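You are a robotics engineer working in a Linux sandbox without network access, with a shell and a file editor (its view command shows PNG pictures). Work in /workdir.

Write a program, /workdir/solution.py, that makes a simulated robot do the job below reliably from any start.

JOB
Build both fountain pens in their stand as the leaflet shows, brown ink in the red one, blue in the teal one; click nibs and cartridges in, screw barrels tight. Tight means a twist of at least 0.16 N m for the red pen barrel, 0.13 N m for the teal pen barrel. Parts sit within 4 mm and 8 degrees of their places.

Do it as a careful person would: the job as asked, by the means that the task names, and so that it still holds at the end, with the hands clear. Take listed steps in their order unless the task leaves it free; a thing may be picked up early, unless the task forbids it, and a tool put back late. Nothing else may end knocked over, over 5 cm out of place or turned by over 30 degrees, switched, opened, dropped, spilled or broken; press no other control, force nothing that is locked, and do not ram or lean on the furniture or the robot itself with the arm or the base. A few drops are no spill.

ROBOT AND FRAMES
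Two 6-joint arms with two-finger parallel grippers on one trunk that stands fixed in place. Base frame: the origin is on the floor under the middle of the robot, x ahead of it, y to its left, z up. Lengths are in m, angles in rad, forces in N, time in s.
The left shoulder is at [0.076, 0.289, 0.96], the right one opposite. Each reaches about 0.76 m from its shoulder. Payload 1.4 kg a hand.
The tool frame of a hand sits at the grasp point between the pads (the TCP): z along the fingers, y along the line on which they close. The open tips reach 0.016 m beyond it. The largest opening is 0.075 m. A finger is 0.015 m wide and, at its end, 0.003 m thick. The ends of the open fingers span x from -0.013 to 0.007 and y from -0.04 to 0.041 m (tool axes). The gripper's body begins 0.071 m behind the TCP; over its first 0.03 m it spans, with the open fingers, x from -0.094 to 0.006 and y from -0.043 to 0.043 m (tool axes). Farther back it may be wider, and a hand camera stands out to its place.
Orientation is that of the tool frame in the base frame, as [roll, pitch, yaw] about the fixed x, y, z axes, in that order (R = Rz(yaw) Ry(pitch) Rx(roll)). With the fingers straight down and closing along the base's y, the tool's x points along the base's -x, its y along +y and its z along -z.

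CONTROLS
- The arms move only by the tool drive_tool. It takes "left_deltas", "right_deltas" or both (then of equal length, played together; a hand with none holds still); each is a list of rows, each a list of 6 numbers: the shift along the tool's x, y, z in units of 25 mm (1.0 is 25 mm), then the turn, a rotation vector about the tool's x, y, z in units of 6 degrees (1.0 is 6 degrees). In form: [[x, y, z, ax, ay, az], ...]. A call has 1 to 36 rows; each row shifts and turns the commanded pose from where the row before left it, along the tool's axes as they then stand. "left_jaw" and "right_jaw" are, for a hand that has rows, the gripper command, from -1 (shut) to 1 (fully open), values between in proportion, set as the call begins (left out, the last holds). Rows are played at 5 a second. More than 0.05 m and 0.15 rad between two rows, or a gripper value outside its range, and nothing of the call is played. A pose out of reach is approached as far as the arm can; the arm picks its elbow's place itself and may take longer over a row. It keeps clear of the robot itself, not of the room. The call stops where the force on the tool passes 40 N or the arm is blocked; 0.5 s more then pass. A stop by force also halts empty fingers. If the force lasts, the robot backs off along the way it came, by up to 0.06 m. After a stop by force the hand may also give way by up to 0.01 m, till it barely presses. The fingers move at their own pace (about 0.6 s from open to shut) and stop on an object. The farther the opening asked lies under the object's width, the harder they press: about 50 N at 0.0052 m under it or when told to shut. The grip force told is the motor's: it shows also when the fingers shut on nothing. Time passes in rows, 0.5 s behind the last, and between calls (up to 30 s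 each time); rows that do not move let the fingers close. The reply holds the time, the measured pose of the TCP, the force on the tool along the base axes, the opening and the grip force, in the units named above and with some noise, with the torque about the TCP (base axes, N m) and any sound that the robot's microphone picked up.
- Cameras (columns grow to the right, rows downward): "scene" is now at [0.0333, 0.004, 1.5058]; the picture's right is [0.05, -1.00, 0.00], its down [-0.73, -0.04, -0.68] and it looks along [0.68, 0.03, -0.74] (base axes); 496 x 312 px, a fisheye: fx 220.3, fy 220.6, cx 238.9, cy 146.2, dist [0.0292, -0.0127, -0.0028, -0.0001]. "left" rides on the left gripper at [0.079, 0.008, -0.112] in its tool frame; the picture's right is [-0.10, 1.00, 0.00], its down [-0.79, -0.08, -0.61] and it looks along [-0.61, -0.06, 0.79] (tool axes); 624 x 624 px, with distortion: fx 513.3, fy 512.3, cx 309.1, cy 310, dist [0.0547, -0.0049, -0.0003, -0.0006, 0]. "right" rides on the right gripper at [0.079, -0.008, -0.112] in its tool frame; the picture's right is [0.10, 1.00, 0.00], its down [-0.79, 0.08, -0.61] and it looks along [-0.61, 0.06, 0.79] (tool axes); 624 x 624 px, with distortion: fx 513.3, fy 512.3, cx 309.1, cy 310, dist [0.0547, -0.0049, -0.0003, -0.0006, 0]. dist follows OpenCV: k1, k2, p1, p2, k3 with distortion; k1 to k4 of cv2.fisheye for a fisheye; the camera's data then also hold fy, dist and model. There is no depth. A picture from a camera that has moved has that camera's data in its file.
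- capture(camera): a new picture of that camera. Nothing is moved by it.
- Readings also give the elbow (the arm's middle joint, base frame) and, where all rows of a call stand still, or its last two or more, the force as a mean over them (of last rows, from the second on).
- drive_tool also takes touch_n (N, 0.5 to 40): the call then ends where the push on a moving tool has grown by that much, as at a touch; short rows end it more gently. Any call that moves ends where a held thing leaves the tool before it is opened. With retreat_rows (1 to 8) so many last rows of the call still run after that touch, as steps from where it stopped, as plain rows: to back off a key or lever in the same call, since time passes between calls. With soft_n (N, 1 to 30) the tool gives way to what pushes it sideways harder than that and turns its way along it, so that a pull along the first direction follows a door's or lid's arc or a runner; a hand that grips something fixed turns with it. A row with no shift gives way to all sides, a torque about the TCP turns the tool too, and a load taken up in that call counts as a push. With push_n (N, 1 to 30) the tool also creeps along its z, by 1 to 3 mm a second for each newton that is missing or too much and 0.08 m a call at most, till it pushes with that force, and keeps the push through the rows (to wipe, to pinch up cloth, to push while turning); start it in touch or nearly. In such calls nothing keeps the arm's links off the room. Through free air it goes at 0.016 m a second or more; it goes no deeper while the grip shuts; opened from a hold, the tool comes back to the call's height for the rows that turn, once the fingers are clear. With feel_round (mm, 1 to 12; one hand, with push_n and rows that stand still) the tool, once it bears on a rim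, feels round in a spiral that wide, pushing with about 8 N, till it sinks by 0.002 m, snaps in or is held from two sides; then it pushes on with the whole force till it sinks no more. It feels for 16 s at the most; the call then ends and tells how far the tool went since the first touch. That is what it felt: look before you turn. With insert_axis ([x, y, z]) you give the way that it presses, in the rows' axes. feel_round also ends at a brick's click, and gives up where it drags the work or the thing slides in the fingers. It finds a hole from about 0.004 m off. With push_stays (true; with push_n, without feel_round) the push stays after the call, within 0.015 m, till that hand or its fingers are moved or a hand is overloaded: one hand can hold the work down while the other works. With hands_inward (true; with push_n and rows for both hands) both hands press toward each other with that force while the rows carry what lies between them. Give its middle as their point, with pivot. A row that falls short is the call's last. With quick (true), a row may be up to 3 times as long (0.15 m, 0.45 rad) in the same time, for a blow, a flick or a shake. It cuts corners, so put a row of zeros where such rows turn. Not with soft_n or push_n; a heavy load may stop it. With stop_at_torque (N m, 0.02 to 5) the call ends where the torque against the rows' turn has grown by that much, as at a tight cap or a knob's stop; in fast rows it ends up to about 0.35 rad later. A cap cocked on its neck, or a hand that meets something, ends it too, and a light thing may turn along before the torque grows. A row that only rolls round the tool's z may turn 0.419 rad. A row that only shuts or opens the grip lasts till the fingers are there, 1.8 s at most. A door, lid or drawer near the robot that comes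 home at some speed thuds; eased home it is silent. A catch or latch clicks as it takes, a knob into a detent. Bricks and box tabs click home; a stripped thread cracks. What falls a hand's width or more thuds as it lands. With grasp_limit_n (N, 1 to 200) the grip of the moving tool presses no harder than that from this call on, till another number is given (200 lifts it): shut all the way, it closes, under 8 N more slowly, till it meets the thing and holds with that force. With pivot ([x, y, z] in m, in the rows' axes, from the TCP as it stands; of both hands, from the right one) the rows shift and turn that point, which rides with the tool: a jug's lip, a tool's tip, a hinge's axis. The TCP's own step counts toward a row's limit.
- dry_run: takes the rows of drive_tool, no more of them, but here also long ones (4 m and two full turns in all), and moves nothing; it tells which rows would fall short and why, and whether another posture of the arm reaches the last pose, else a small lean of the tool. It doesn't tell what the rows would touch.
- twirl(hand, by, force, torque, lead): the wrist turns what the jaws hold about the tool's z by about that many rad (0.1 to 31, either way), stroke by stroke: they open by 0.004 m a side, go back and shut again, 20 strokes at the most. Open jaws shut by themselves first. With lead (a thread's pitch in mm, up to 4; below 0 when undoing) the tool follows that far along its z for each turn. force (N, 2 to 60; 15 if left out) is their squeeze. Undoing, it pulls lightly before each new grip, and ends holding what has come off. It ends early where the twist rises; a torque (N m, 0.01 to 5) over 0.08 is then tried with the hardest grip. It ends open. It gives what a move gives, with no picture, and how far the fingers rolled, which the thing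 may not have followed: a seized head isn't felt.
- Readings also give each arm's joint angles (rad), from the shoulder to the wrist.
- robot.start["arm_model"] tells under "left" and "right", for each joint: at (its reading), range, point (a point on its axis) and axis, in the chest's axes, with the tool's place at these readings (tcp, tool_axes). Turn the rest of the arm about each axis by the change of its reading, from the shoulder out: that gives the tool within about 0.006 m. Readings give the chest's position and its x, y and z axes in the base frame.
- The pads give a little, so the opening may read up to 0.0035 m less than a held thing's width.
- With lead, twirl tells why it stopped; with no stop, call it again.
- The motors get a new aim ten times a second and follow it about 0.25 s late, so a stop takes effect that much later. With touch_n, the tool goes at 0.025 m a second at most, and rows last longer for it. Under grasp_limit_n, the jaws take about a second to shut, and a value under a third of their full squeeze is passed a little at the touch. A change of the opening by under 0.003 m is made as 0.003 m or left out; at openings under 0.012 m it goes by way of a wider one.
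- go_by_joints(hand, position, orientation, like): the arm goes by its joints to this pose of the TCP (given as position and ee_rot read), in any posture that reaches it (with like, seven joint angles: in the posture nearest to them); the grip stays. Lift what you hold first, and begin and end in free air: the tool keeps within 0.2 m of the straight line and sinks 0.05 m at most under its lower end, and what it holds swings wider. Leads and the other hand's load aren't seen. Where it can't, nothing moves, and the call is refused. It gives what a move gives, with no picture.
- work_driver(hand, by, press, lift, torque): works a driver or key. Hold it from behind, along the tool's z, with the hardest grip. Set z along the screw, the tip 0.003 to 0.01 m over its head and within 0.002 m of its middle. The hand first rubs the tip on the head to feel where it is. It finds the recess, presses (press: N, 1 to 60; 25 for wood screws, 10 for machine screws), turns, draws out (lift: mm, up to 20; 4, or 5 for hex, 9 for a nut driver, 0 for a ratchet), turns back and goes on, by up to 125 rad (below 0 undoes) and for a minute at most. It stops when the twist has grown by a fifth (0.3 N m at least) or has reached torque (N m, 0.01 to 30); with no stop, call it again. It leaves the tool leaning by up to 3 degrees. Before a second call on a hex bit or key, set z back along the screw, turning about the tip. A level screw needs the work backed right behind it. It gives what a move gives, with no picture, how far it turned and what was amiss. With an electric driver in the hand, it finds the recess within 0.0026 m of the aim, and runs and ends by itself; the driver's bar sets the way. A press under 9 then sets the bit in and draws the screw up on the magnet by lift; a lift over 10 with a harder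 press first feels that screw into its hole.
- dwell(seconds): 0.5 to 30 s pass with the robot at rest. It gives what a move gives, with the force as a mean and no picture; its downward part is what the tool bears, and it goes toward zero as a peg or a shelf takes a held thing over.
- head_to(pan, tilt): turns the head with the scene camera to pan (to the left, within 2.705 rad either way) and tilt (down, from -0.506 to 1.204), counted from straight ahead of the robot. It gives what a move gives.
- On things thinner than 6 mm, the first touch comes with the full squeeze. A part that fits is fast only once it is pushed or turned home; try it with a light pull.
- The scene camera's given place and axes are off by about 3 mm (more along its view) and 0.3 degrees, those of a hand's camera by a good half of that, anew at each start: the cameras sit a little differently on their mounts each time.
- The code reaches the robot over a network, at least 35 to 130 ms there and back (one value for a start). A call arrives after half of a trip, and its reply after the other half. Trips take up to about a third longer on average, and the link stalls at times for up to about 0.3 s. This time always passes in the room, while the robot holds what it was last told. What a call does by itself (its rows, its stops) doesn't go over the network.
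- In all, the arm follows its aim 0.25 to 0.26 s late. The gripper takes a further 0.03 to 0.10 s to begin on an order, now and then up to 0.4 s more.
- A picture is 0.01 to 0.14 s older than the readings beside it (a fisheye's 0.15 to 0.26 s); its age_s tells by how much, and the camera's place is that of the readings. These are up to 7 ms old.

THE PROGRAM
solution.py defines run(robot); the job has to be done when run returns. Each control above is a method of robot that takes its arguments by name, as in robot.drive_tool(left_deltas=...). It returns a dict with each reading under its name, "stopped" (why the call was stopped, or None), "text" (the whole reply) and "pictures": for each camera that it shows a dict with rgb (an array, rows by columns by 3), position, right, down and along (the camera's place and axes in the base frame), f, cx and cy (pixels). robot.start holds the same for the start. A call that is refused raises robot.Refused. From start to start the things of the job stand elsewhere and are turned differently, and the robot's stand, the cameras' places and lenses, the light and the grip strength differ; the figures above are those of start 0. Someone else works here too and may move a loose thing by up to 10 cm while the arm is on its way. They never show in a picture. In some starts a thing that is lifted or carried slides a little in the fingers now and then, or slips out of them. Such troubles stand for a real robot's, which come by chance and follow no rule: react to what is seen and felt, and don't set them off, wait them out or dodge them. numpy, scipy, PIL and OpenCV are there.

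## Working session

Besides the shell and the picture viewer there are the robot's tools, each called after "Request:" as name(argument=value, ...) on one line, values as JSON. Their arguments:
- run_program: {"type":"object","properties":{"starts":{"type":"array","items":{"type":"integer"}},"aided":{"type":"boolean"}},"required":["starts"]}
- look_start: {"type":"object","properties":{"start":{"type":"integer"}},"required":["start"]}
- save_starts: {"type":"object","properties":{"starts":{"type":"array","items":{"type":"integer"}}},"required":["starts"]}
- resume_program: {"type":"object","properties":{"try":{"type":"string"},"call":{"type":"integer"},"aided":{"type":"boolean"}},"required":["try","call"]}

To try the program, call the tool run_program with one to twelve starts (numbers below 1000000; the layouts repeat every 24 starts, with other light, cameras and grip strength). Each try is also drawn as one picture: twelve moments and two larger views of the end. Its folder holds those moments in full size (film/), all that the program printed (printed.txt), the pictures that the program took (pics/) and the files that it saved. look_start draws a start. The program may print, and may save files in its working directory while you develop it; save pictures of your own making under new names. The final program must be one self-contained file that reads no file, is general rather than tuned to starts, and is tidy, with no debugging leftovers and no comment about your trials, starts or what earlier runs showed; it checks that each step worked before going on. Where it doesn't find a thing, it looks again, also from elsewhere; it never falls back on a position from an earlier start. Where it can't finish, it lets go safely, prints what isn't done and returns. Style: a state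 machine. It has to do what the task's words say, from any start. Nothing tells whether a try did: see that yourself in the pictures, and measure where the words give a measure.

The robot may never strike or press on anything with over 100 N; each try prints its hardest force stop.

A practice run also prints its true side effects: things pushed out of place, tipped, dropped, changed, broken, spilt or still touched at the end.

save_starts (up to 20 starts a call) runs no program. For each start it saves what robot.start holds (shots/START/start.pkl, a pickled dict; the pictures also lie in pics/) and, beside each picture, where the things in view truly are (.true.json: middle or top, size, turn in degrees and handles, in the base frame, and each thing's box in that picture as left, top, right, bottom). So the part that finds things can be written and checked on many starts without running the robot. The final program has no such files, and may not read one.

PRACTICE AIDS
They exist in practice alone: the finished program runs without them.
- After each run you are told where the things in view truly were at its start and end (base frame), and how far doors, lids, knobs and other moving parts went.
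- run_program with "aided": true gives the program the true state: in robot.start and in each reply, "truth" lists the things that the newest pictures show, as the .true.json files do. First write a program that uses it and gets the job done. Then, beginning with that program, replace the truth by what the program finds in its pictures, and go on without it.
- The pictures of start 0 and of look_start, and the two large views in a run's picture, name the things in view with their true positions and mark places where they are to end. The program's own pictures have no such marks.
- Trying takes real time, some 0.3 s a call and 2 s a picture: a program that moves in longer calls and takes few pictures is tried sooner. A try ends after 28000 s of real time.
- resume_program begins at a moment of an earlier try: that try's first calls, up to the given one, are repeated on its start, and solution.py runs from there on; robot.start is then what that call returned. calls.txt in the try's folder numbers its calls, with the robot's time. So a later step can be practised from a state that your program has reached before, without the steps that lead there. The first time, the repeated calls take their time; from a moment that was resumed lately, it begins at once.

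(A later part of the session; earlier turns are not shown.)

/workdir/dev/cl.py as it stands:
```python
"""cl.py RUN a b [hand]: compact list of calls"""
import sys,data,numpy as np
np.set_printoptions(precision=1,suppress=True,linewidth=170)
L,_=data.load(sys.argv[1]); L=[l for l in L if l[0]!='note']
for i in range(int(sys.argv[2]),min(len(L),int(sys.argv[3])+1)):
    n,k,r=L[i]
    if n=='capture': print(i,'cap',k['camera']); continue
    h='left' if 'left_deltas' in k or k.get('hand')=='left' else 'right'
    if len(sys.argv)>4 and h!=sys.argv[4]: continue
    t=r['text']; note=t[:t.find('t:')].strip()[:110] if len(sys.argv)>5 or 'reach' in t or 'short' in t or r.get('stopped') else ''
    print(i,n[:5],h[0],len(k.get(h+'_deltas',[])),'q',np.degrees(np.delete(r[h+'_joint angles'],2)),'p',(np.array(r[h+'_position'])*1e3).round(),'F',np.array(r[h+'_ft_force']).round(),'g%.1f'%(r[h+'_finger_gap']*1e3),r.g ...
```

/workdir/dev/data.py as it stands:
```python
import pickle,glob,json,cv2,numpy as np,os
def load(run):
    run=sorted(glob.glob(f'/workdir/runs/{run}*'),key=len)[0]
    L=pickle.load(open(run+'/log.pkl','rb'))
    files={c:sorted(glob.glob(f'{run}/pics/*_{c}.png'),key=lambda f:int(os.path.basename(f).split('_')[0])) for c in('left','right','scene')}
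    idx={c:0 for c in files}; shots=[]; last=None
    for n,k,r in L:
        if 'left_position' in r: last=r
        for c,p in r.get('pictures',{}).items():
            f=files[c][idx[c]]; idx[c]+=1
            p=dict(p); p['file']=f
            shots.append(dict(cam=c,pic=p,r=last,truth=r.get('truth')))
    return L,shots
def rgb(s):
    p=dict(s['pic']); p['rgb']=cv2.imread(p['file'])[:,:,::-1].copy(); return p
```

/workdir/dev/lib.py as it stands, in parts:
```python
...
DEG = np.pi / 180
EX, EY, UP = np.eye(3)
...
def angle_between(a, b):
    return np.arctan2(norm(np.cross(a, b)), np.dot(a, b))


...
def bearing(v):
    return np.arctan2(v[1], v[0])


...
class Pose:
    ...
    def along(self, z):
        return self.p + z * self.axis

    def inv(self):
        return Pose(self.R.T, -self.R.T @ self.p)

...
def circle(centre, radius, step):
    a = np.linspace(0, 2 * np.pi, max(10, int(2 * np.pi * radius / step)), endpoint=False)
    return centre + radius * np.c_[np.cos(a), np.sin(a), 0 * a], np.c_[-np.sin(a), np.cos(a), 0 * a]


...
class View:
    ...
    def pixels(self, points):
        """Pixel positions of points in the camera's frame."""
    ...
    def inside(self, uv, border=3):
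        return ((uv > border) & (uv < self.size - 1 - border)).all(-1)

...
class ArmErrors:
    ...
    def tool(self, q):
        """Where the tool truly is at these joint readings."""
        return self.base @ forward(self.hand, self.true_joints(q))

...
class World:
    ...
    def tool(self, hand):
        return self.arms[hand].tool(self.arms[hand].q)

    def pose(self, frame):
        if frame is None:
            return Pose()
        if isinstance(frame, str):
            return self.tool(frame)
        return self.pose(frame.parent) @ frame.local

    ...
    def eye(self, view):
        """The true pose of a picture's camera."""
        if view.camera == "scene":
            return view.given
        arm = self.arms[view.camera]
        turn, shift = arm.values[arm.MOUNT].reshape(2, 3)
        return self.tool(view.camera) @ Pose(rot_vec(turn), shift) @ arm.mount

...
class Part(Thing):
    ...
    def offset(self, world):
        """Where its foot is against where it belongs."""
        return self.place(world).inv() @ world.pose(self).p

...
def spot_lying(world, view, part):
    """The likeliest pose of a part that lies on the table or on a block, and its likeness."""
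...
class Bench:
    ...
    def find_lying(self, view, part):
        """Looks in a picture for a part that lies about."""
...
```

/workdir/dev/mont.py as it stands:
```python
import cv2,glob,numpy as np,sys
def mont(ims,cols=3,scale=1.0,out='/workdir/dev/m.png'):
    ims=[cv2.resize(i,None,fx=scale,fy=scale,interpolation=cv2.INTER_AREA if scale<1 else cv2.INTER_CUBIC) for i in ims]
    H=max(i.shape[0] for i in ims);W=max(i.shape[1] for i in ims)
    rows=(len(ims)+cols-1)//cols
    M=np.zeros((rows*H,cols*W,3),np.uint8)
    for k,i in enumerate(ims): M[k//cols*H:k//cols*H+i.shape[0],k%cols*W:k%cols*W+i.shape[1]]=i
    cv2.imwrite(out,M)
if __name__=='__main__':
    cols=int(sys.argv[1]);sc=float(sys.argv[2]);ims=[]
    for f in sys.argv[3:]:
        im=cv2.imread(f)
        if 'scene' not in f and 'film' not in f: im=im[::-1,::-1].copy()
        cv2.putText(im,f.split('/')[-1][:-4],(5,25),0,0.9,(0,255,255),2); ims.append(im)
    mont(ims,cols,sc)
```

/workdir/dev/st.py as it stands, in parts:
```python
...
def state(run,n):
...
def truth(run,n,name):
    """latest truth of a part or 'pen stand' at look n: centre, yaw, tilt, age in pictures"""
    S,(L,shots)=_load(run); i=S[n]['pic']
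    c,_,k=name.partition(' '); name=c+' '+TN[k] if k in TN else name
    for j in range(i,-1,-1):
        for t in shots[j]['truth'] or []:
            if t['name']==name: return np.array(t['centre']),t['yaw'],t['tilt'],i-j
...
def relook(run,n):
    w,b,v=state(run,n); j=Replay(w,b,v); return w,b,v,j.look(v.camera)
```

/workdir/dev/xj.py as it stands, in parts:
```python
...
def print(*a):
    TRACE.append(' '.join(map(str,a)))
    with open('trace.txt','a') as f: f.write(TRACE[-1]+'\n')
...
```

```bash
cd /workdir/dev; cat om.py; cat t11.py; python3 cl.py 034_start16 161 182 right | cut -c1-170
```

```text
import sys,glob,cv2
from mont import mont
# om.py cols scale RUN:n,n,n RUN:n ...
cols=int(sys.argv[1]); sc=float(sys.argv[2]); ims=[]
for a in sys.argv[3:]:
    r,ns=a.split(':'); run=glob.glob(f'/workdir/runs/{r}')[0]
    ims+=[cv2.imread(f'{run}/o{int(n):03d}.jpg') for n in ns.split(',')]
mont(ims,cols,sc)
from st import *
import sys
from mont import mont
ims=[]
for a in sys.argv[2:]:
    run,ns=a.split(':')
    for n in map(int,ns.split(',')):
        w0,b0,v=state(run,n); w,b,v,seen=relook(run,n); p=b.part; t=truth(run,n,p.name)
        f=lambda w,p:'%.0f'%(angle_between(w.pose(p).axis,UP)/DEG)
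        print(run,n,v.camera[0],seen.get(p),'lean before',f(w0,b0.part),'after',f(w,p),'truth',t[2],'age',t[3],'err',((w.pose(p).along(p.shape.length/2)-t[0])/MM).round(1))
        c=w.pose(p).along(p.shape.length*.6); e=w.eye(v); q=e.inv()@c; uv=v.pixels(q[None])[0]; r=float(sys.argv[1])*MM*v.focal[0]/q[2]; S=340
        im=np.clip(v.image[:,:,::-1],0,255).astype(np.uint8); M=cv2.getRotationMatrix2D(tuple(map(float,uv)),180,S/(2*r)); M[:,2]+=S/2-uv
        o=np.clip(cv2.warpAffine(im,M,(S,S),flags=cv2.INTER_CUBIC)*1.3,0,255).astype(np.uint8); e=w.edges(v,[p])
        if len(e):
            sh,fd=v.find_edges(e,2.0)
            for u,d,k in zip(e.uv@M[:,:2].T+M[:,2],sh,fd): cv2.circle(o,tuple(np.round(u*8).astype(int)),9,(0,255,0) if k and abs(d)<1.3 else (255,0,255),-1,cv2.LINE_AA,3)
        cv2.putText(o,'%s %d'%(run[9:],n),(3,15),0,.5,(255,0,255),1); ims.append(o)
mont(ims,4,1.0)
161 cap left
162 drive r 36 q [ 4.  51.4 65.5 35.9 81.8 32. ] p [ 602. -215.  841.] F [-10.  -1.   1.] g37.1  
163 drive r 5 q [ 7.6 58.7 59.9 31.9 81.3 39. ] p [ 623. -172.  812.] F [-11.  -2.   1.] g37.1  
164 go_by r 0 q [ 7.5 58.6 59.9 31.9 81.4 39. ] p [ 624. -173.  813.] F [-2. -1. -1.] g37.1  
165 cap right
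166 drive r 8 q [ 6.2 57.6 64.8 23.5 74.4 22.3] p [ 627. -178.  808.] F [10.  3. -2.] g37.1  
167 go_by r 0 q [ 6.2 57.6 65.2 23.3 74.5 22.3] p [ 626. -177.  806.] F [-4.  0. -1.] g37.1  
168 cap right
169 drive r 7 q [ 6.8 64.8 57.3 23.6 74.6 22.6] p [ 643. -169.  780.] F [-12.  -2.   2.] g30.0  
170 go_by r 0 q [ 6.8 64.8 56.9 23.7 74.5 22.5] p [ 644. -170.  782.] F [ 3.  0. -1.] g30.0  
171 cap right
172 go_by r 0 q [ 7.3 64.8 56.9 23.7 74.9 22.6] p [ 644. -165.  782.] F [-2. -1. -1.] g30.0  
173 go_by r 0 q [ 7.4 64.8 56.9 23.7 74.9 22.5] p [ 644. -164.  782.] F [-1. -0. -0.] g30.0  
174 drive r 5 q [ 7.9 69.8 50.6 25.4 74.8 22.9] p [ 651. -157.  765.] F [-13.  -2.   2.] g30.0  
175 go_by r 0 q [ 7.8 69.8 50.6 25.4 74.8 22.8] p [ 652. -158.  767.] F [-1. -0. -0.] g30.0  
176 cap right
177 drive r 4 q [ 7.9 71.7 46.9 27.3 74.6 23. ] p [ 656. -156.  765.] F [-14.  -3.   4.] g30.0  
178 drive r 2 q [ 7.9 71.8 46.9 27.2 74.5 23.1] p [ 656. -156.  764.] F [-8. -2.  4.] g14.6  
179 drive r 9 q [ 7.7 69.5 42.4 34.1 74.6 23.1] p [ 658. -157.  804.] F [-1.  0. -1.] g0.0  
180 go_by r 0 q [ 7.8 69.5 42.4 34.1 74.6 23.1] p [ 658. -156.  804.] F [-3. -0. -2.] g0.0  
```

```bash
cd /workdir/dev; python3 - <<'E'
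from st import *
for n in (38,39,40,41,45): 
    w,b,v,seen=relook('034_start16',n); p=b.N['red nib section']; print(n,truth('034_start16',n,'red nib section'), p.local and (w.pose(p).along(.031)*1e3,bearing(w.pose(p).axis)/DEG), w.tool('right').p*1e3, w.tool('right').axis, w.tool('right').R[:,1])
    if p.local: print('   in tool',[(w.tool('right').inv()@w.pose(p).along(h))*1e3 for h in (0,.046,.062)])
print(w.scenery[0][1].p, bearing(w.scenery[0][1].R[:,0])/DEG)
E
python3 om.py 3 0.75 034_start16:39,40,41,45,46,44
```

```text
38 (array([ 0.64, -0.15,  0.75]), -109.0, 90, 0) None [ 624.63 -176.48  812.17] [ 0.46  0.21 -0.86] [0.38 0.83 0.41]
39 (array([ 0.64, -0.15,  0.75]), -109.0, 90, 0) None [ 627.51 -180.45  807.47] [ 0.51  0.32 -0.8 ] [0.07 0.91 0.41]
40 (array([ 0.64, -0.15,  0.75]), -109.0, 90, 0) (array([ 648.01, -152.34,  747.84]), np.float64(-18.030077294989795)) [ 645.7  -175.22  781.81] [ 0.51  0.32 -0.8 ] [0.06 0.91 0.41]
   in tool [array([46.57, 14.13, 23.17]), array([ 5.79,  3.55, 41.66]), array([-8.39, -0.13, 48.08])]
41 (array([ 0.64, -0.15,  0.75]), -109.0, 90, 0) (array([ 647.92, -152.29,  747.84]), np.float64(-17.969769578426583)) [ 652.74 -163.83  765.57] [ 0.5   0.33 -0.8 ] [0.06 0.91 0.41]
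   in tool [array([42.37, 10.36,  3.35]), array([ 1.51, -0.54, 21.44]), array([-12.71,  -4.33,  27.74])]
45 (array([ 0.64, -0.12,  0.75]), -103.0, 90, 0) (array([ 674.46, -123.84,  747.79]), np.float64(170.63764646538093)) [ 578.33 -152.07  883.77] [ 0.33  0.1  -0.94] [-0.27  0.96  0.  ]
   in tool [array([-73.22, -11.92, 172.12]), array([-34.11,   7.39, 157.51]), array([-20.5 ,  14.1 , 152.42])]
[0.68 0.09 0.74] -0.7
```

View /workdir/dev/m.png

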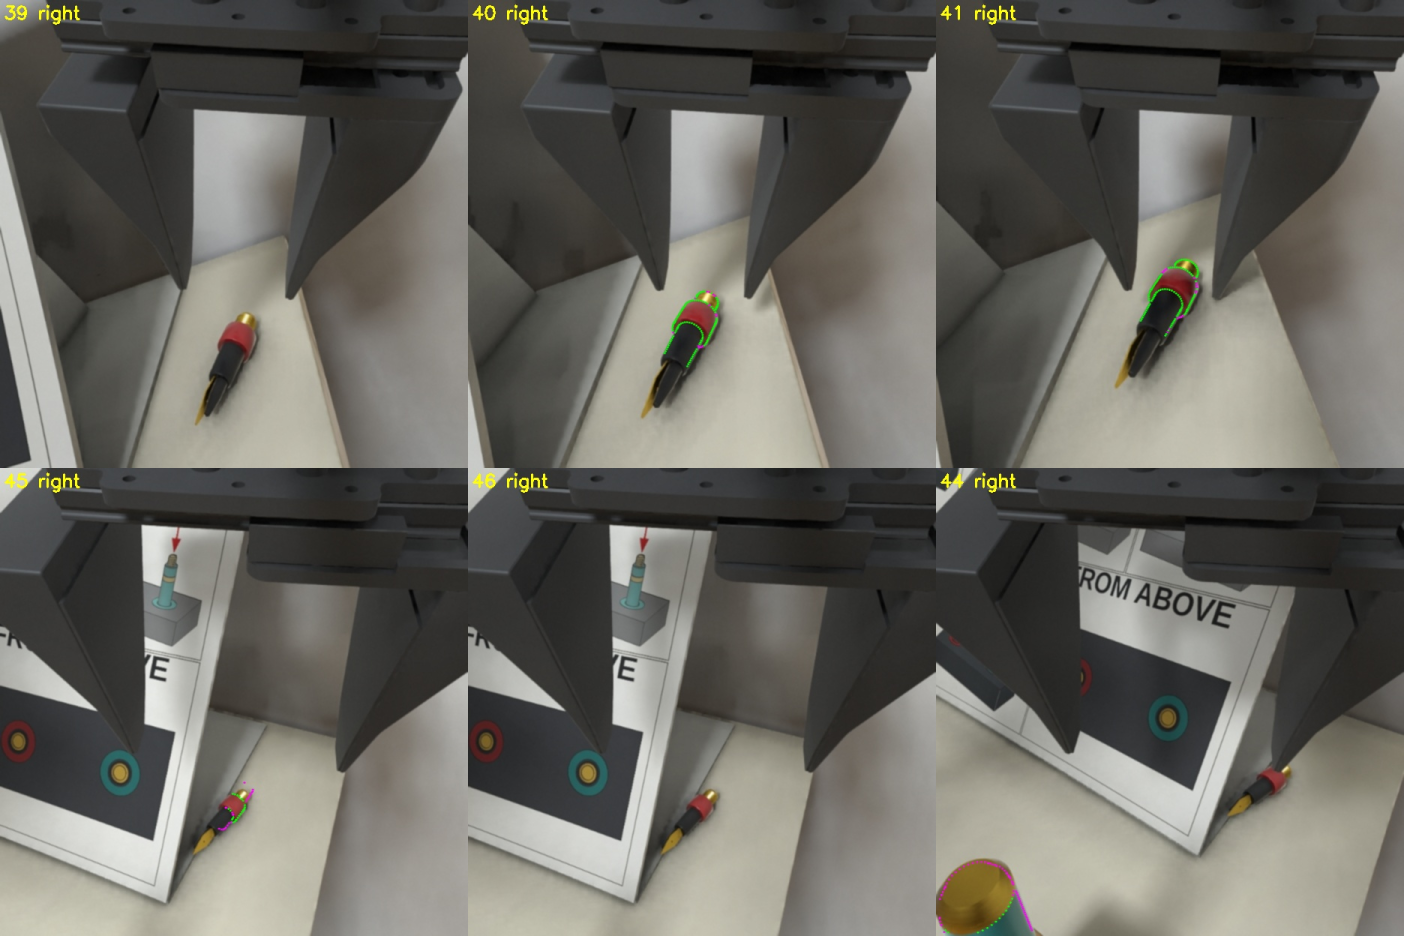

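```bash
cd /workdir/dev; ./tr.sh 034_start13 | grep "red nib\|teal barrel" | cut -c1-330; ./tr.sh 034_start23 | grep "red nib" | cut -c1-120; cat > t25.py <<'E'
from st import *
import sys
from mont import mont
run=sys.argv[1]; P=np.array(eval(sys.argv[2])); ims=[]
for n in range(int(sys.argv[3]),int(sys.argv[4])):
    w,b,v=state(run,n); e=w.eye(v); q=e.inv()@P; uv=v.pixels(q[None])
    if q[2]>0 and v.inside(uv)[0] and angle_between(q,UP)<42*DEG:
        im=np.clip(v.image[:,:,::-1],0,255).astype(np.uint8).copy(); cv2.circle(im,tuple(uv[0].astype(int)),60,(255,0,255),1); im=im[::-1,::-1].copy(); cv2.putText(im,'%d'%n,(5,35),0,1.2,(0,255,255),2); ims.append(im); print(n,v.camera,(e.p*1e3).round(),'%.0f'%(angle_between(P-e.p,-UP)/DEG))
mont(ims[:8],4,.6)
E
python3 t25.py 034_start13 "(.635,-.209,.748)" 40 70
```

```text
find red nib @212 #44 ; !it is nowhere to be seen
pick teal barrel @594 #132
insert teal barrel @610 #136 ; lined 0.4 [-1.9 -2.7 53] ; lined 0.5 [-1.8 -2.9 52] ; lo [-0.5 -0.5 10] T T ; ck [-0.3 0.6 3.5]
hold teal barrel @628 #143 ; plan right -28 270 57 92 300 64 30
reach teal barrel @642 #146 8 12 9 6 8 8 9 9 10 9 7 8 8 9 10 8 5 9 8 9 9 8 7 10 10 9 10 7 9 11 8 9 6 8 10 29 27 ; The teal barrel took a twist of 0.20 N m. ; ck [0.1 0.1 4.3 ] ; !it is tight, but not down ; ck [ 0.1 -0.3 0.8]
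hold teal barrel @941 #188 ; plan left 69 260 51 72 90 64 80
reach teal barrel @968 #191 37 36 ; The teal barrel took a twist of 0.28 N m. ; ck [0.2 0.6 1.9]
finish  @1000 #197 ; Not done: red nib, brown ink, red barrel
pick red nib @94 #22
make_room red nib @94 #22
pick red nib @100 #24 ; !it is not where it was
pick red nib @117 #25
make_room red nib @117 #25
pick red nib @122 #27 ; !it is not where it was
pick red nib @134 #28
make_room red nib @134 #28
pick red nib @139 #30 ; !it is not where it was
pick red nib @151 #31
make_room red nib @151 #31
pick red nib @155 #33 ; !it is not where it was
pick red nib @165 #34
make_room red nib @165 #34
pick red nib @170 #36
insert red nib @193 #41
lay red nib @193 #41 ; !it is not where it was
pick red nib @215 #43
insert red nib @230 #47
lay red nib @230 #47
pick red nib @242 #49
insert red nib @262 #53 ; lined 0.4 [ 1.5 4.5 52] ; lined 0.3 [ 2.0 5.2 53] ; lo [-1.5 -0.7 8.4] T T ; ck [ 0.5 -0.1 0.8
press red nib @287 #60 5 9 12* ; ck [-0.1 -0.0 -1.5 ]
45 right [ 454.   -3. 1004.] 47
46 right [ 297.  -14. 1003.] 57
48 right [ 469. -137. 1002.] 35
50 right [ 395. -144.  973.] 48
51 right [ 283. -166. 1004.] 54
53 right [ 435. -269.  933.] 49
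59 left [533. 377. 932.] 73
62 right [ 581. -396.  823.] 69
68 right [ 451.   -3. 1004.] 47
69 right [ 298.  -14. 1003.] 57
```

View /workdir/dev/m.png

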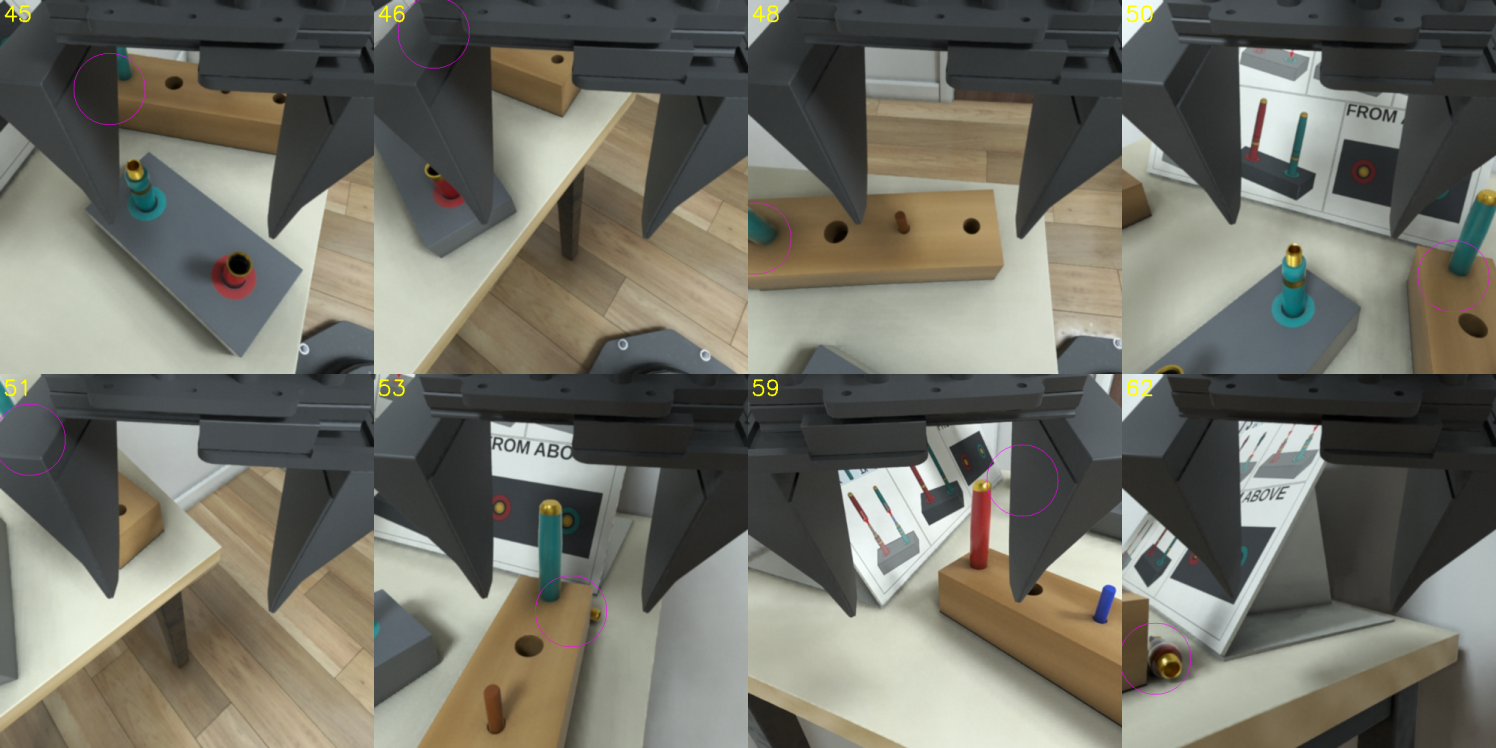

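```bash
cd /workdir/dev; python3 om.py 3 0.7 034_start23:22,24,27,36,41,42; python3 - <<'E'
from st import *
r='034_start23'
for n in (23,24,27,36,42):
    w,b,v,seen=relook(r,n); p=b.N['red nib section']; s,P=spot_lying(w,v,p); print(n,truth(r,n,'red nib section'),'%.2f'%s,P and (P.along(.031)*1e3,bearing(P.axis)/DEG),b.find_lying(v,p),getattr(p,'share',None))
E
grep -n "def adopt" -A22 src/d_world.py; grep -n "def refit" -A22 src/d_world.py
```

```text
23 (array([ 0.5 , -0.2 ,  0.75]), -20.0, 90, 0) 0.60 (array([ 501.07, -197.77,  747.8 ]), np.float64(75.0)) True 0.8548387096774194
24 (array([ 0.5 , -0.2 ,  0.75]), -20.0, 90, 0) 0.38 (array([ 512.82, -150.34,  747.8 ]), np.float64(-100.0)) False 0.38271604938271603
27 (array([ 0.5 , -0.2 ,  0.75]), -20.0, 90, 0) 0.41 (array([ 518.75, -188.94,  747.8 ]), np.float64(119.99999999999999)) False 0.38686131386861317
36 (array([ 0.5 , -0.2 ,  0.75]), -20.0, 90, 0) 0.31 (array([ 495.92, -181.56,  747.8 ]), np.float64(45.0)) True 0.5423728813559322
42 (array([0.44, 0.08, 0.75]), 86.0, 90, 0) 0.62 (array([481.2 ,  81.14, 747.8 ]), np.float64(145.0)) False 0.24705882352941178
431:    def adopt(self, view, thing, pose, turn, shift):
432-        """Takes in a thing that was just spotted at about this pose; False if its edges don't bear that out."""
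433-        start = self.snapshot()
434-        self.put(thing, None, pose, turn, shift, thing.shape.centre[2])
435-        if self.refit(view, thing):
436-            return True
437-        self.forget(thing)
438-        self.restore(start)
439-        return False
440-
441-    def change_since(self, snapshot):
442-        delta = np.zeros(len(self.cov))
443-        for arm, value in zip(self.arms.values(), snapshot[0]):
444-            delta[arm.slot] = arm.values - value
445-        for thing, local in snapshot[1]:
446-            delta[thing.slot] = np.r_[vec_of(thing.local.R @ local.R.T), thing.local @ thing.pivot - local @ thing.pivot]
447-        return delta
448-
449-
427:    def refit(self, view, thing):
428-        edges = self.edges(view, [thing])
429-        return len(edges) >= 14 and self.fit(view, thing, edges, 0.5)
430-
431-    def adopt(self, view, thing, pose, turn, shift):
432-        """Takes in a thing that was just spotted at about this pose; False if its edges don't bear that out."""
433-        start = self.snapshot()
434-        self.put(thing, None, pose, turn, shift, thing.shape.centre[2])
435-        if self.refit(view, thing):
436-            return True
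437-        self.forget(thing)
438-        self.restore(start)
439-        return False
440-
441-    def change_since(self, snapshot):
442-        delta = np.zeros(len(self.cov))
443-        for arm, value in zip(self.arms.values(), snapshot[0]):
444-            delta[arm.slot] = arm.values - value
445-        for thing, local in snapshot[1]:
446-            delta[thing.slot] = np.r_[vec_of(thing.local.R @ local.R.T), thing.local @ thing.pivot - local @ thing.pivot]
447-        return delta
448-
449-
```

View /workdir/dev/m.png

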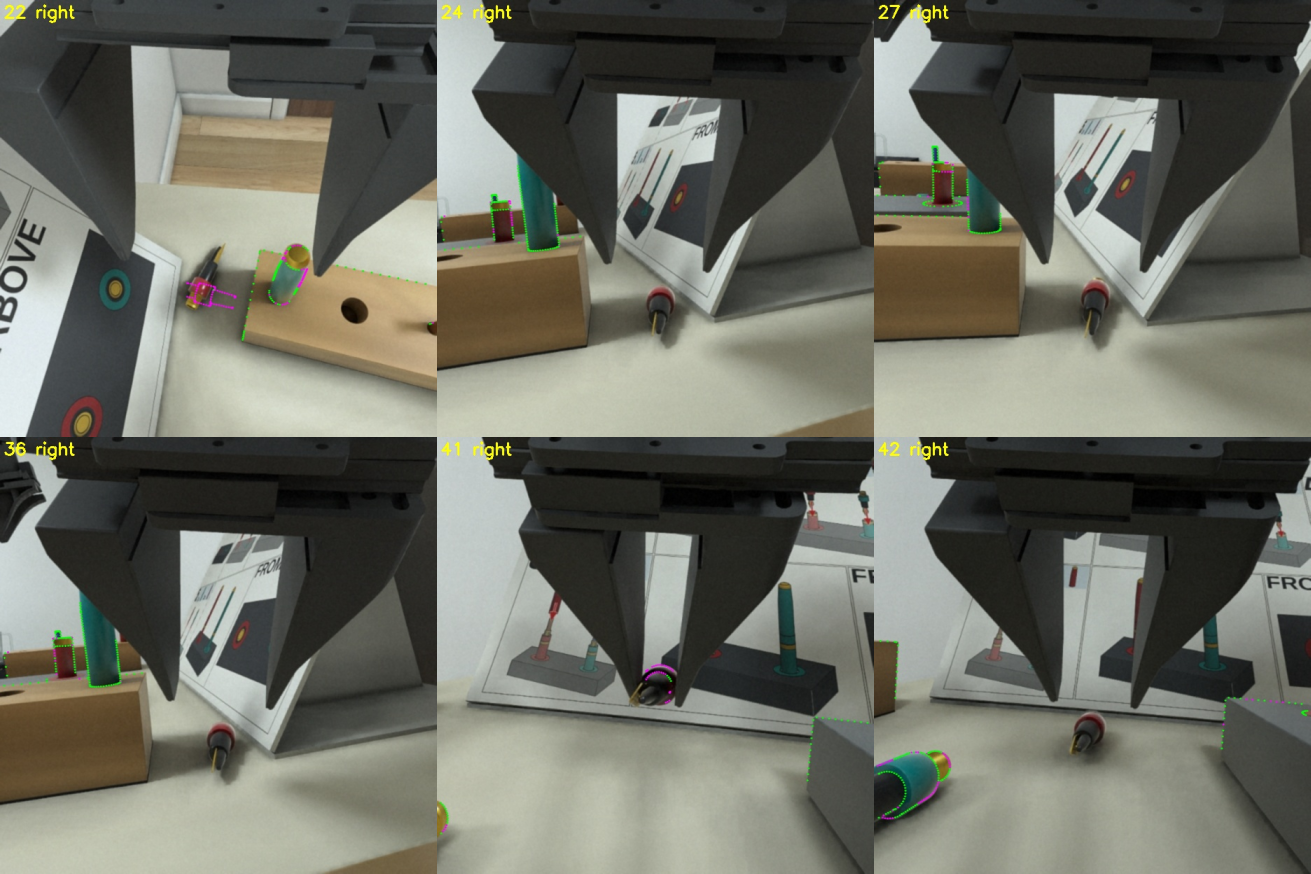

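```bash
cd /workdir/dev; python3 cl.py 034_start23 899 914 right | cut -c1-200; ./tr.sh 034_start23 | tail -5 | cut -c1-250; sed -n 345,430p src/d_world.py
```

```text
899 go_by r 0 q [ 32.6  10.2 123.9  15.1  48.8 -41. ] p [322. -28. 888.] F [-1. -1. -1.] g27.7  
900 cap right
901 drive r 6 q [ 32.7  10.2 123.9  15.   49.  -41. ] p [323. -28. 888.] F [-2. -1.  1.] g12.8  
902 drive r 36 q [ 55.5   3.5 134.   -0.4 113.9  25.4] p [314. -18. 885.] F [-3. -6.  2.] g12.8  
903 drive r 21 q [ 62.   15.9 114.3  30.8 135.2  65.7] p [314. -13. 888.] F [-2. -6.  1.] g11.3  
904 drive r 36 q [ 44.8   0.8 138.1  -6.7  87.2   2.6] p [321. -26. 885.] F [ 1.  2. -1.] g28.3  
905 drive r 22 q [ 32.7   9.9 124.4  14.5  49.3 -40.4] p [322. -28. 888.] F [-6. -1. -1.] g28.3  
906 go_by r 0 q [ 32.8   9.9 124.1  14.8  49.2 -40.6] p [322. -28. 888.] F [-1. -0. -1.] g28.3  
907 cap right
908 go_by r 0 q [ 32.8   9.9 124.1  14.6  49.6 -40.4] p [323. -28. 888.] F [-1. -1. -1.] g28.3  
909 go_by r 0 q [ 32.9   9.9 124.1  14.7  49.7 -40.5] p [323. -28. 888.] F [ 1. -0. -1.] g28.3  
910 drive r 6 q [ 32.9   9.9 124.1  14.7  49.8 -40.5] p [323. -28. 888.] F [-2. -1. -1.] g12.6  
911 drive r 36 q [ 54.8   2.7 134.7  -0.8 111.7  24.2] p [313. -19. 886.] F [-5. -7.  2.] g11.5  
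912 drive r 22 q [ 59.9   9.8 124.6  15.9 127.2  47.9] p [309. -19. 880.] F [-1.  1.  0.] g0.0  
913 go_by r 0 q [ 59.9   9.8 124.6  16.  127.1  48. ] p [309. -19. 880.] F [-2.  1. -1.] g0.0  
914 drive r 2 q [ 59.9   9.8 124.6  16.  127.1  48. ] p [309. -19. 880.] F [-2. -1. -1.] g0.0  
hold teal barrel @763 #143 ; plan left -55 60 57 50 90 64 100
reach teal barrel @778 #146 8 4 6 8 11 11 9 10 9 9 25 25 24 14 ; !the right arm was stopped (stopped in row 11 (right hand): the held thing left the tool; the commanded pose is now the measured one) ; ck [-0.2 -0.3 -1.3]
hold teal barrel @930 #164 ; plan left -55 70 47 50 90 64 100
reach teal barrel @947 #167 30 22 29 ; The teal barrel took a twist of 0.21 N m. ; ck [-0.2 -0.1 -0.2]
finish  @986 #173 ; Both pens are built.
            if len(edges) < 6:
                break
            shift, found = view.find_edges(edges, width)
            owners, group, counts = np.unique(edges.owner, return_inverse=True, return_counts=True)
            H = np.einsum("ik,ikj->ij", edges.normal, edges.motion)
            # Besides, each thing's edges may be a little too wide, and shifted, in each picture;
            # and a camera cannot tell how what its own hand holds is pitched.
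            member = np.eye(len(owners))[group]
            pitches = [thing.slot.start + 1 for thing in things if thing.parent == view.camera]
            A = np.hstack([H @ root, 0.3 * member, 0.1 * member * edges.normal[:, :1], 0.1 * member * edges.normal[:, 1:],
                           15 * DEG * H[:, pitches]])
            target = shift + H @ delta
            precision = found / (0.45 ** 2 * np.maximum(1, counts[group] / 50))
            miss = shift
            for _ in range(4):
                weight = precision / (1 + (miss / max(0.6, width / 4)) ** 2) ** 2
                normal_matrix = A.T @ (A * weight[:, None]) + np.eye(A.shape[1])
                solution = np.linalg.solve(normal_matrix, A.T @ (weight * target))
                miss = target - A @ solution
            self.correct(root @ solution[:n] - delta)
            delta = root @ solution[:n]
        if normal_matrix is None:
            return self.cov
        return root @ np.linalg.inv(normal_matrix)[:n, :n] @ root.T

    def agreement(self, view, thing):
        """How many of a thing's edge samples should show, and what share of them does.
        Black counts less: it mirrors what is around it."""
        edges = self.edges(view, [thing])
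        if not len(edges):
            return 0, 0.0
        shift, found = view.find_edges(edges, 2.0)
        return len(edges), np.average(found & (np.abs(shift) < 1.3), weights=np.where(edges.inner == BLACK, 0.5, 1))

    def observe(self, view, doubted=()):
        """Fits all things to a hand's picture. Gives, for each that should show, whether it does.
        The `doubted` things have to fit especially well."""
        before = self.snapshot()
        prior = self.cov
        counts = np.bincount(self.edges(view, self.things).owner, minlength=len(self.things))
        order = sorted(self.things, key=lambda thing: -counts[self.things.index(thing)])
        accepted, seen = [], {}
        for thing in order:
            if counts[self.things.index(thing)] < 8:
                continue
            edges = self.edges(view, [thing])
            if len(edges) < 14:
                continue
            # What lies in the shade between a camera's own fingers is easily mistaken.
            least = 0.66 if thing in doubted or thing.parent == view.camera else 0.5
            seen[thing] = self.fit(view, thing, edges, least)
            if seen[thing]:
                accepted.append(thing)
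        if accepted:
            delta = self.change_since(before)
            self.restore(before)
            self.cov = prior
            self.cov = self.refine(view, accepted, delta, (2.5, 2))
        return seen

    def fit(self, view, thing, edges, least):
        """Fits one thing: first where it is expected, then by a search within its doubt."""
        start = self.snapshot()
        doubt = self.doubt_in_pixels(edges)
        best = (0.0, None)
        for attempt in range(3):
            if attempt == 0 and doubt > 12:
                continue
            delta = self.search(view, edges) if attempt else np.zeros(len(self.cov))
            self.cov = self.refine(view, [thing], delta, (6, 4, 2.5) if doubt > 1.5 else (3, 2))
            count, share = self.agreement(view, thing)
            share *= min(1, count / (0.6 * len(edges)))
            if share > best[0] + 0.06:
                best = (share, self.snapshot())
            self.restore(start)
            if share > 0.75 or doubt < 2:
                break
        thing.share = best[0]
        if best[0] >= least:
            self.restore(best[1])
        return bool(best[0] >= least)

    def refit(self, view, thing):
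        edges = self.edges(view, [thing])
        return len(edges) >= 14 and self.fit(view, thing, edges, 0.5)
```

```bash
cd /workdir/dev; awk '/== let_go teal barrel/{f=1} f{print; n++} n>12{exit}' ../runs/034_start13/trace.txt | cut -c1-150; grep "^stroke" ../runs/034_start13/trace.txt | awk '{printf "%.1f/%.1f/%.1f ",$5,$6,$7}'; echo; python3 - <<'E'
from st import *
r='034_start13'
for n in (142,146,160,181,182,183,184,185,186,187):
    w,b,v,seen=relook(r,n); print(n,v.camera[0],[(k,(b.N['teal '+k].offset(w)*1e3).round(1)[2],seen.get(b.N['teal '+k])) for k in('cap','nib section','barrel')],truth(r,n,'teal barrel')[0][2],truth(r,n,'teal cap')[0][2])
E
python3 t11.py 70 034_start13:182,183,184,185
```

```text
== let_go teal barrel  call 916 t 1754 cpu 95
The teal barrel took a twist of 0.20 N m.
== check teal barrel  call 922 t 1763 cpu 95
  look 185 l d [-0.8 -0.2  1.9] teabar:70
  look 186 r d [ 0.4 -0.4 -0.5] sta:78 redcap:66 teabar:100
check teal barrel [0.05 0.1  4.3 ]
teal barrel: it is tight, but not down
== recover teal barrel  call 924 t 1763 cpu 96
== survey teal barrel  call 930 t 1773 cpu 96
== check teal barrel  call 938 t 1797 cpu 97
  look 187 r d [-0.1 -0.8  0.7] teabar:94 redbar:90 redcap:91 sta:100 teacap:84 hol:100 teanib:100
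check teal barrel [ 0.08 -0.33  0.84]
== hold teal barrel  call 941 t 1806 cpu 98
7.5/0.6/0.1 7.6/0.7/0.2 7.5/0.8/0.1 7.5/0.9/0.1 7.4/1.0/0.1 7.4/1.2/0.0 7.3/1.2/-0.0 7.4/1.2/0.0 7.4/1.2/0.0 7.3/1.2/-0.0 7.3/1.2/-0.0 7.4/1.1/0.0 7.3/1.3/-0.1 7.3/1.3/-0.1 7.2/1.2/-0.2 7.1/1.2/-0.2 7.1/1.3/-0.3 7.0/1.2/-0.3 7.0/1.2/-0.3 6.9/1.2/-0.4 6.9/1.2/-0.4 6.9/1.1/-0.5 6.8/1.0/-0.5 6.8/1.1/-0.6 6.7/1.1/-0.7 6.6/1.1/-0.7 6.5/1.1/-0.8 6.5/1.1/-0.9 6.4/1.2/-0.9 6.4/1.2/-0.9 6.3/1.2/-1.0 6.3/1.2/-1.1 6.2/1.2/-1.2 6.1/1.1/-1.2 6.2/1.0/-1.1 6.2/1.0/-1.2 6.1/1.1/-1.3 0.9/3.9/1.5 0.8/3.3/1.4 
142 r [('cap', np.float64(0.1), True), ('nib section', np.float64(-0.5), True), ('barrel', np.float64(3.6), True)] 0.86 0.778
146 l [('cap', np.float64(0.2), None), ('nib section', np.float64(-0.5), None), ('barrel', np.float64(7.6), True)] 0.861 0.778
160 l [('cap', np.float64(-0.2), None), ('nib section', np.float64(-0.5), None), ('barrel', np.float64(7.1), True)] 0.86 0.779
181 l [('cap', np.float64(-1.5), None), ('nib section', np.float64(-0.5), None), ('barrel', np.float64(5.9), True)] 0.858 0.779
182 l [('cap', np.float64(-1.5), None), ('nib section', np.float64(-0.5), None), ('barrel', np.float64(5.9), True)] 0.858 0.779
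183 l [('cap', np.float64(-1.5), None), ('nib section', np.float64(-0.5), None), ('barrel', np.float64(5.9), True)] 0.858 0.779
184 l [('cap', np.float64(-1.6), None), ('nib section', np.float64(-0.5), None), ('barrel', np.float64(5.8), True)] 0.858 0.779
185 l [('cap', np.float64(0.1), None), ('nib section', np.float64(-0.5), None), ('barrel', np.float64(0.5), True)] 0.857 0.778
186 r [('cap', np.float64(1.0), None), ('nib section', np.float64(-0.5), None), ('barrel', np.float64(4.3), True)] 0.857 0.778
187 r [('cap', np.float64(0.7), True), ('nib section', np.float64(-0.5), True), ('barrel', np.float64(0.9), True)] 0.857 0.778
034_start13 182 l True lean before 1 after 1 truth 1 age 0 err [5.1 6.2 2.9]
034_start13 183 l True lean before 1 after 1 truth 1 age 0 err [5.1 6.1 2.8]
034_start13 184 l True lean before 1 after 1 truth 1 age 0 err [5.7 6.1 2.7]
034_start13 185 l True lean before 1 after 2 truth 0 age 0 err [5.  8.1 0.1]
```

```bash
cd /workdir/dev; sed -n 147,232p src/d_world.py; grep -n "def shows" -A8 src/c_vision.py; grep -n "def inside" -A4 src/c_vision.py; grep -n "scenery\|LEAFLET\b" src/*.py *.py | grep -v "^lib.py\|^t[0-9]*.py\|^e1.py" | cut -c1-140
```

```text
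    def forget(self, thing):
        if thing in self.things:
            self.things.remove(thing)
        thing.parent = thing.local = None

    def children(self, parent):
        return [thing for thing in self.things if thing.parent is parent]

    def family(self, thing):
        return [thing] + [member for child in self.children(thing) for member in self.family(child)]

    def joints_read(self, hand, q):
        """Takes in new joint readings; the play is drawn anew as the joints travel."""
        arm = self.arms[hand]
        if arm.q is not None:
            travel = q - arm.q
            arm.lash = np.clip(arm.lash - travel[0] / (0.15 * DEG), -1, 1)
            self.shake(hand, np.abs(travel) / (6 * DEG) + norm(travel) / (40 * DEG))
        arm.q = q

    def shake(self, hand, amount):
        arm = self.arms[hand]
        keep = np.exp(-amount * np.ones(6))
        index = arm.slot.start + np.arange(6, 12)
        arm.values[arm.PLAY] *= keep
        self.cov[index, :] *= keep[:, None]
        self.cov[:, index] *= keep
        self.cov[index, index] += JOINT_PLAY ** 2 * (1 - keep ** 2)

    def correct(self, delta):
        for arm in self.arms.values():
            arm.set(arm.values + delta[arm.slot])
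        for thing in self.things:
            d = delta[thing.slot]
            thing.local = thing.local.turned(rot_vec(d[:3]), thing.local @ thing.pivot).shifted(d[3:])

    def snapshot(self):
        return ([arm.values.copy() for arm in self.arms.values()],
                [(thing, thing.local) for thing in self.things], self.cov.copy())

    def restore(self, snapshot):
        values, locals_, cov = snapshot
        self.cov = np.pad(cov, (0, len(self.cov) - len(cov)))
        for arm, value in zip(self.arms.values(), values):
            arm.set(value.copy())
        for thing, local in locals_:
            thing.local = local

    # Poses, and how they change with the filter's values: rows of spin, then speed at the origin

    def tool(self, hand):
        return self.arms[hand].tool(self.arms[hand].q)

    def pose(self, frame):
        if frame is None:
            return Pose()
        if isinstance(frame, str):
            return self.tool(frame)
        return self.pose(frame.parent) @ frame.local

    def twist(self, frame):
        if frame is None:
            return np.zeros((6, len(self.cov)))
        if isinstance(frame, str):
            arm = self.arms[frame]
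            out = np.zeros((6, len(self.cov)))
            out[:, arm.slot] = arm.twist(arm.q)
            return out
        out = self.twist(frame.parent)
        out[:, frame.slot] = twist_about(self.pose(frame.parent).R, self.pose(frame) @ frame.pivot)
        return out

    def eye(self, view):
        """The true pose of a picture's camera."""
        if view.camera == "scene":
            return view.given
        arm = self.arms[view.camera]
        turn, shift = arm.values[arm.MOUNT].reshape(2, 3)
        return self.tool(view.camera) @ Pose(rot_vec(turn), shift) @ arm.mount

    def eye_twist(self, view):
        arm = self.arms[view.camera]
        out, tool = self.twist(view.camera), self.tool(view.camera)
        out[:, arm.slot][:, arm.MOUNT] = twist_about(tool.R, tool.p)
        return out

81:    def shows(self, colours, uv, blur=0):
82-        """How likely each pixel shows its colour; the colours go with the last index but one of uv."""
83-        out = np.zeros(uv.shape[:-1], np.float32)
84-        for colour in np.unique(colours[colours >= 0]):
85-            these = colours == colour
86-            out[..., these] = bilinear(self.colour_map(colour, blur), uv[..., these, :])
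87-        return out
88-
89-    def pixels(self, points):
113:    def inside(self, uv, border=3):
114-        return ((uv > border) & (uv < self.size - 1 - border)).all(-1)
115-
116-    def edge_score(self, edges, uv, reach, blur=0):
117-        """From -1 to 1: how well the colours on both sides of each edge are the expected ones."""
src/b2_parts.py:26:LEAFLET = Convex([(x * MM, y * MM, z * MM) for y in (-210, 210)
src/d_world.py:98:        self.scenery = []
src/d_world.py:242:        solids = [(thing.shape, self.pose(thing)) for thing in self.things] + self.scenery
src/f1_plan.py:45:        self.solids += [(shape, pose, False) for shape, pose in world.scenery]
src/i_bench.py:28:        for shape, pattern, least in ((LEAFLET, LEAFLET_PATTERN, 0.55), (STAND, STAND_PATTERN, 1.0),
src/i_bench.py:37:        world.scenery = solids[:1]
src/i_bench.py:103:        solids = [(thing.shape, self.world.pose(thing)) for thing in [self.stand] + self.holders] + self.world.scenery
src/i_bench.py:114:        solids = [(thing.shape, world.pose(thing)) for thing in world.things if thing.parent not in HANDS] + world.scener
bs.py:9:    if 'pen leaflet' in T: w.scenery.append((LEAFLET,pose('pen leaflet',90)))
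lab.py:10:    if 'pen leaflet' in T: w.scenery.append((LEAFLET,tpose(T['pen leaflet'],90)))
mc.py:18:            mid=w.pose(p).along(.031)[:2]; leaf=w.scenery[0][1].p
mc.py:21:                so=[(t.shape,w.pose(t)) for t in w.things if t is not p]+w.scenery
mc.py:30:        so=[(t.name[:4],t.shape,w.pose(t)) for t in w.things if t is not p]+[('leaf',*w.scenery[0])]; ce,ra=p.shape.balls(); d=sort
sim.py:20:    if 'pen leaflet' in T: w.scenery.append((LEAFLET,pose('pen leaflet',90)))
st.py:22:    w.scenery=[(LEAFLET,Pose(*p)) for p in s['scenery']]
top.py:6:    for sh,P in [(t.shape,w.pose(t)) for t in w.things]+w.scenery:
x0.py:19:        w.scenery.append((LEAFLET,pose('pen leaflet',90)))
xj.py:39:            slots={p.name:p.slot for p in b.parts},scenery=[P(p) for _,p in w.scenery],part=s.part and s.part.name,call=s.calls(),
```

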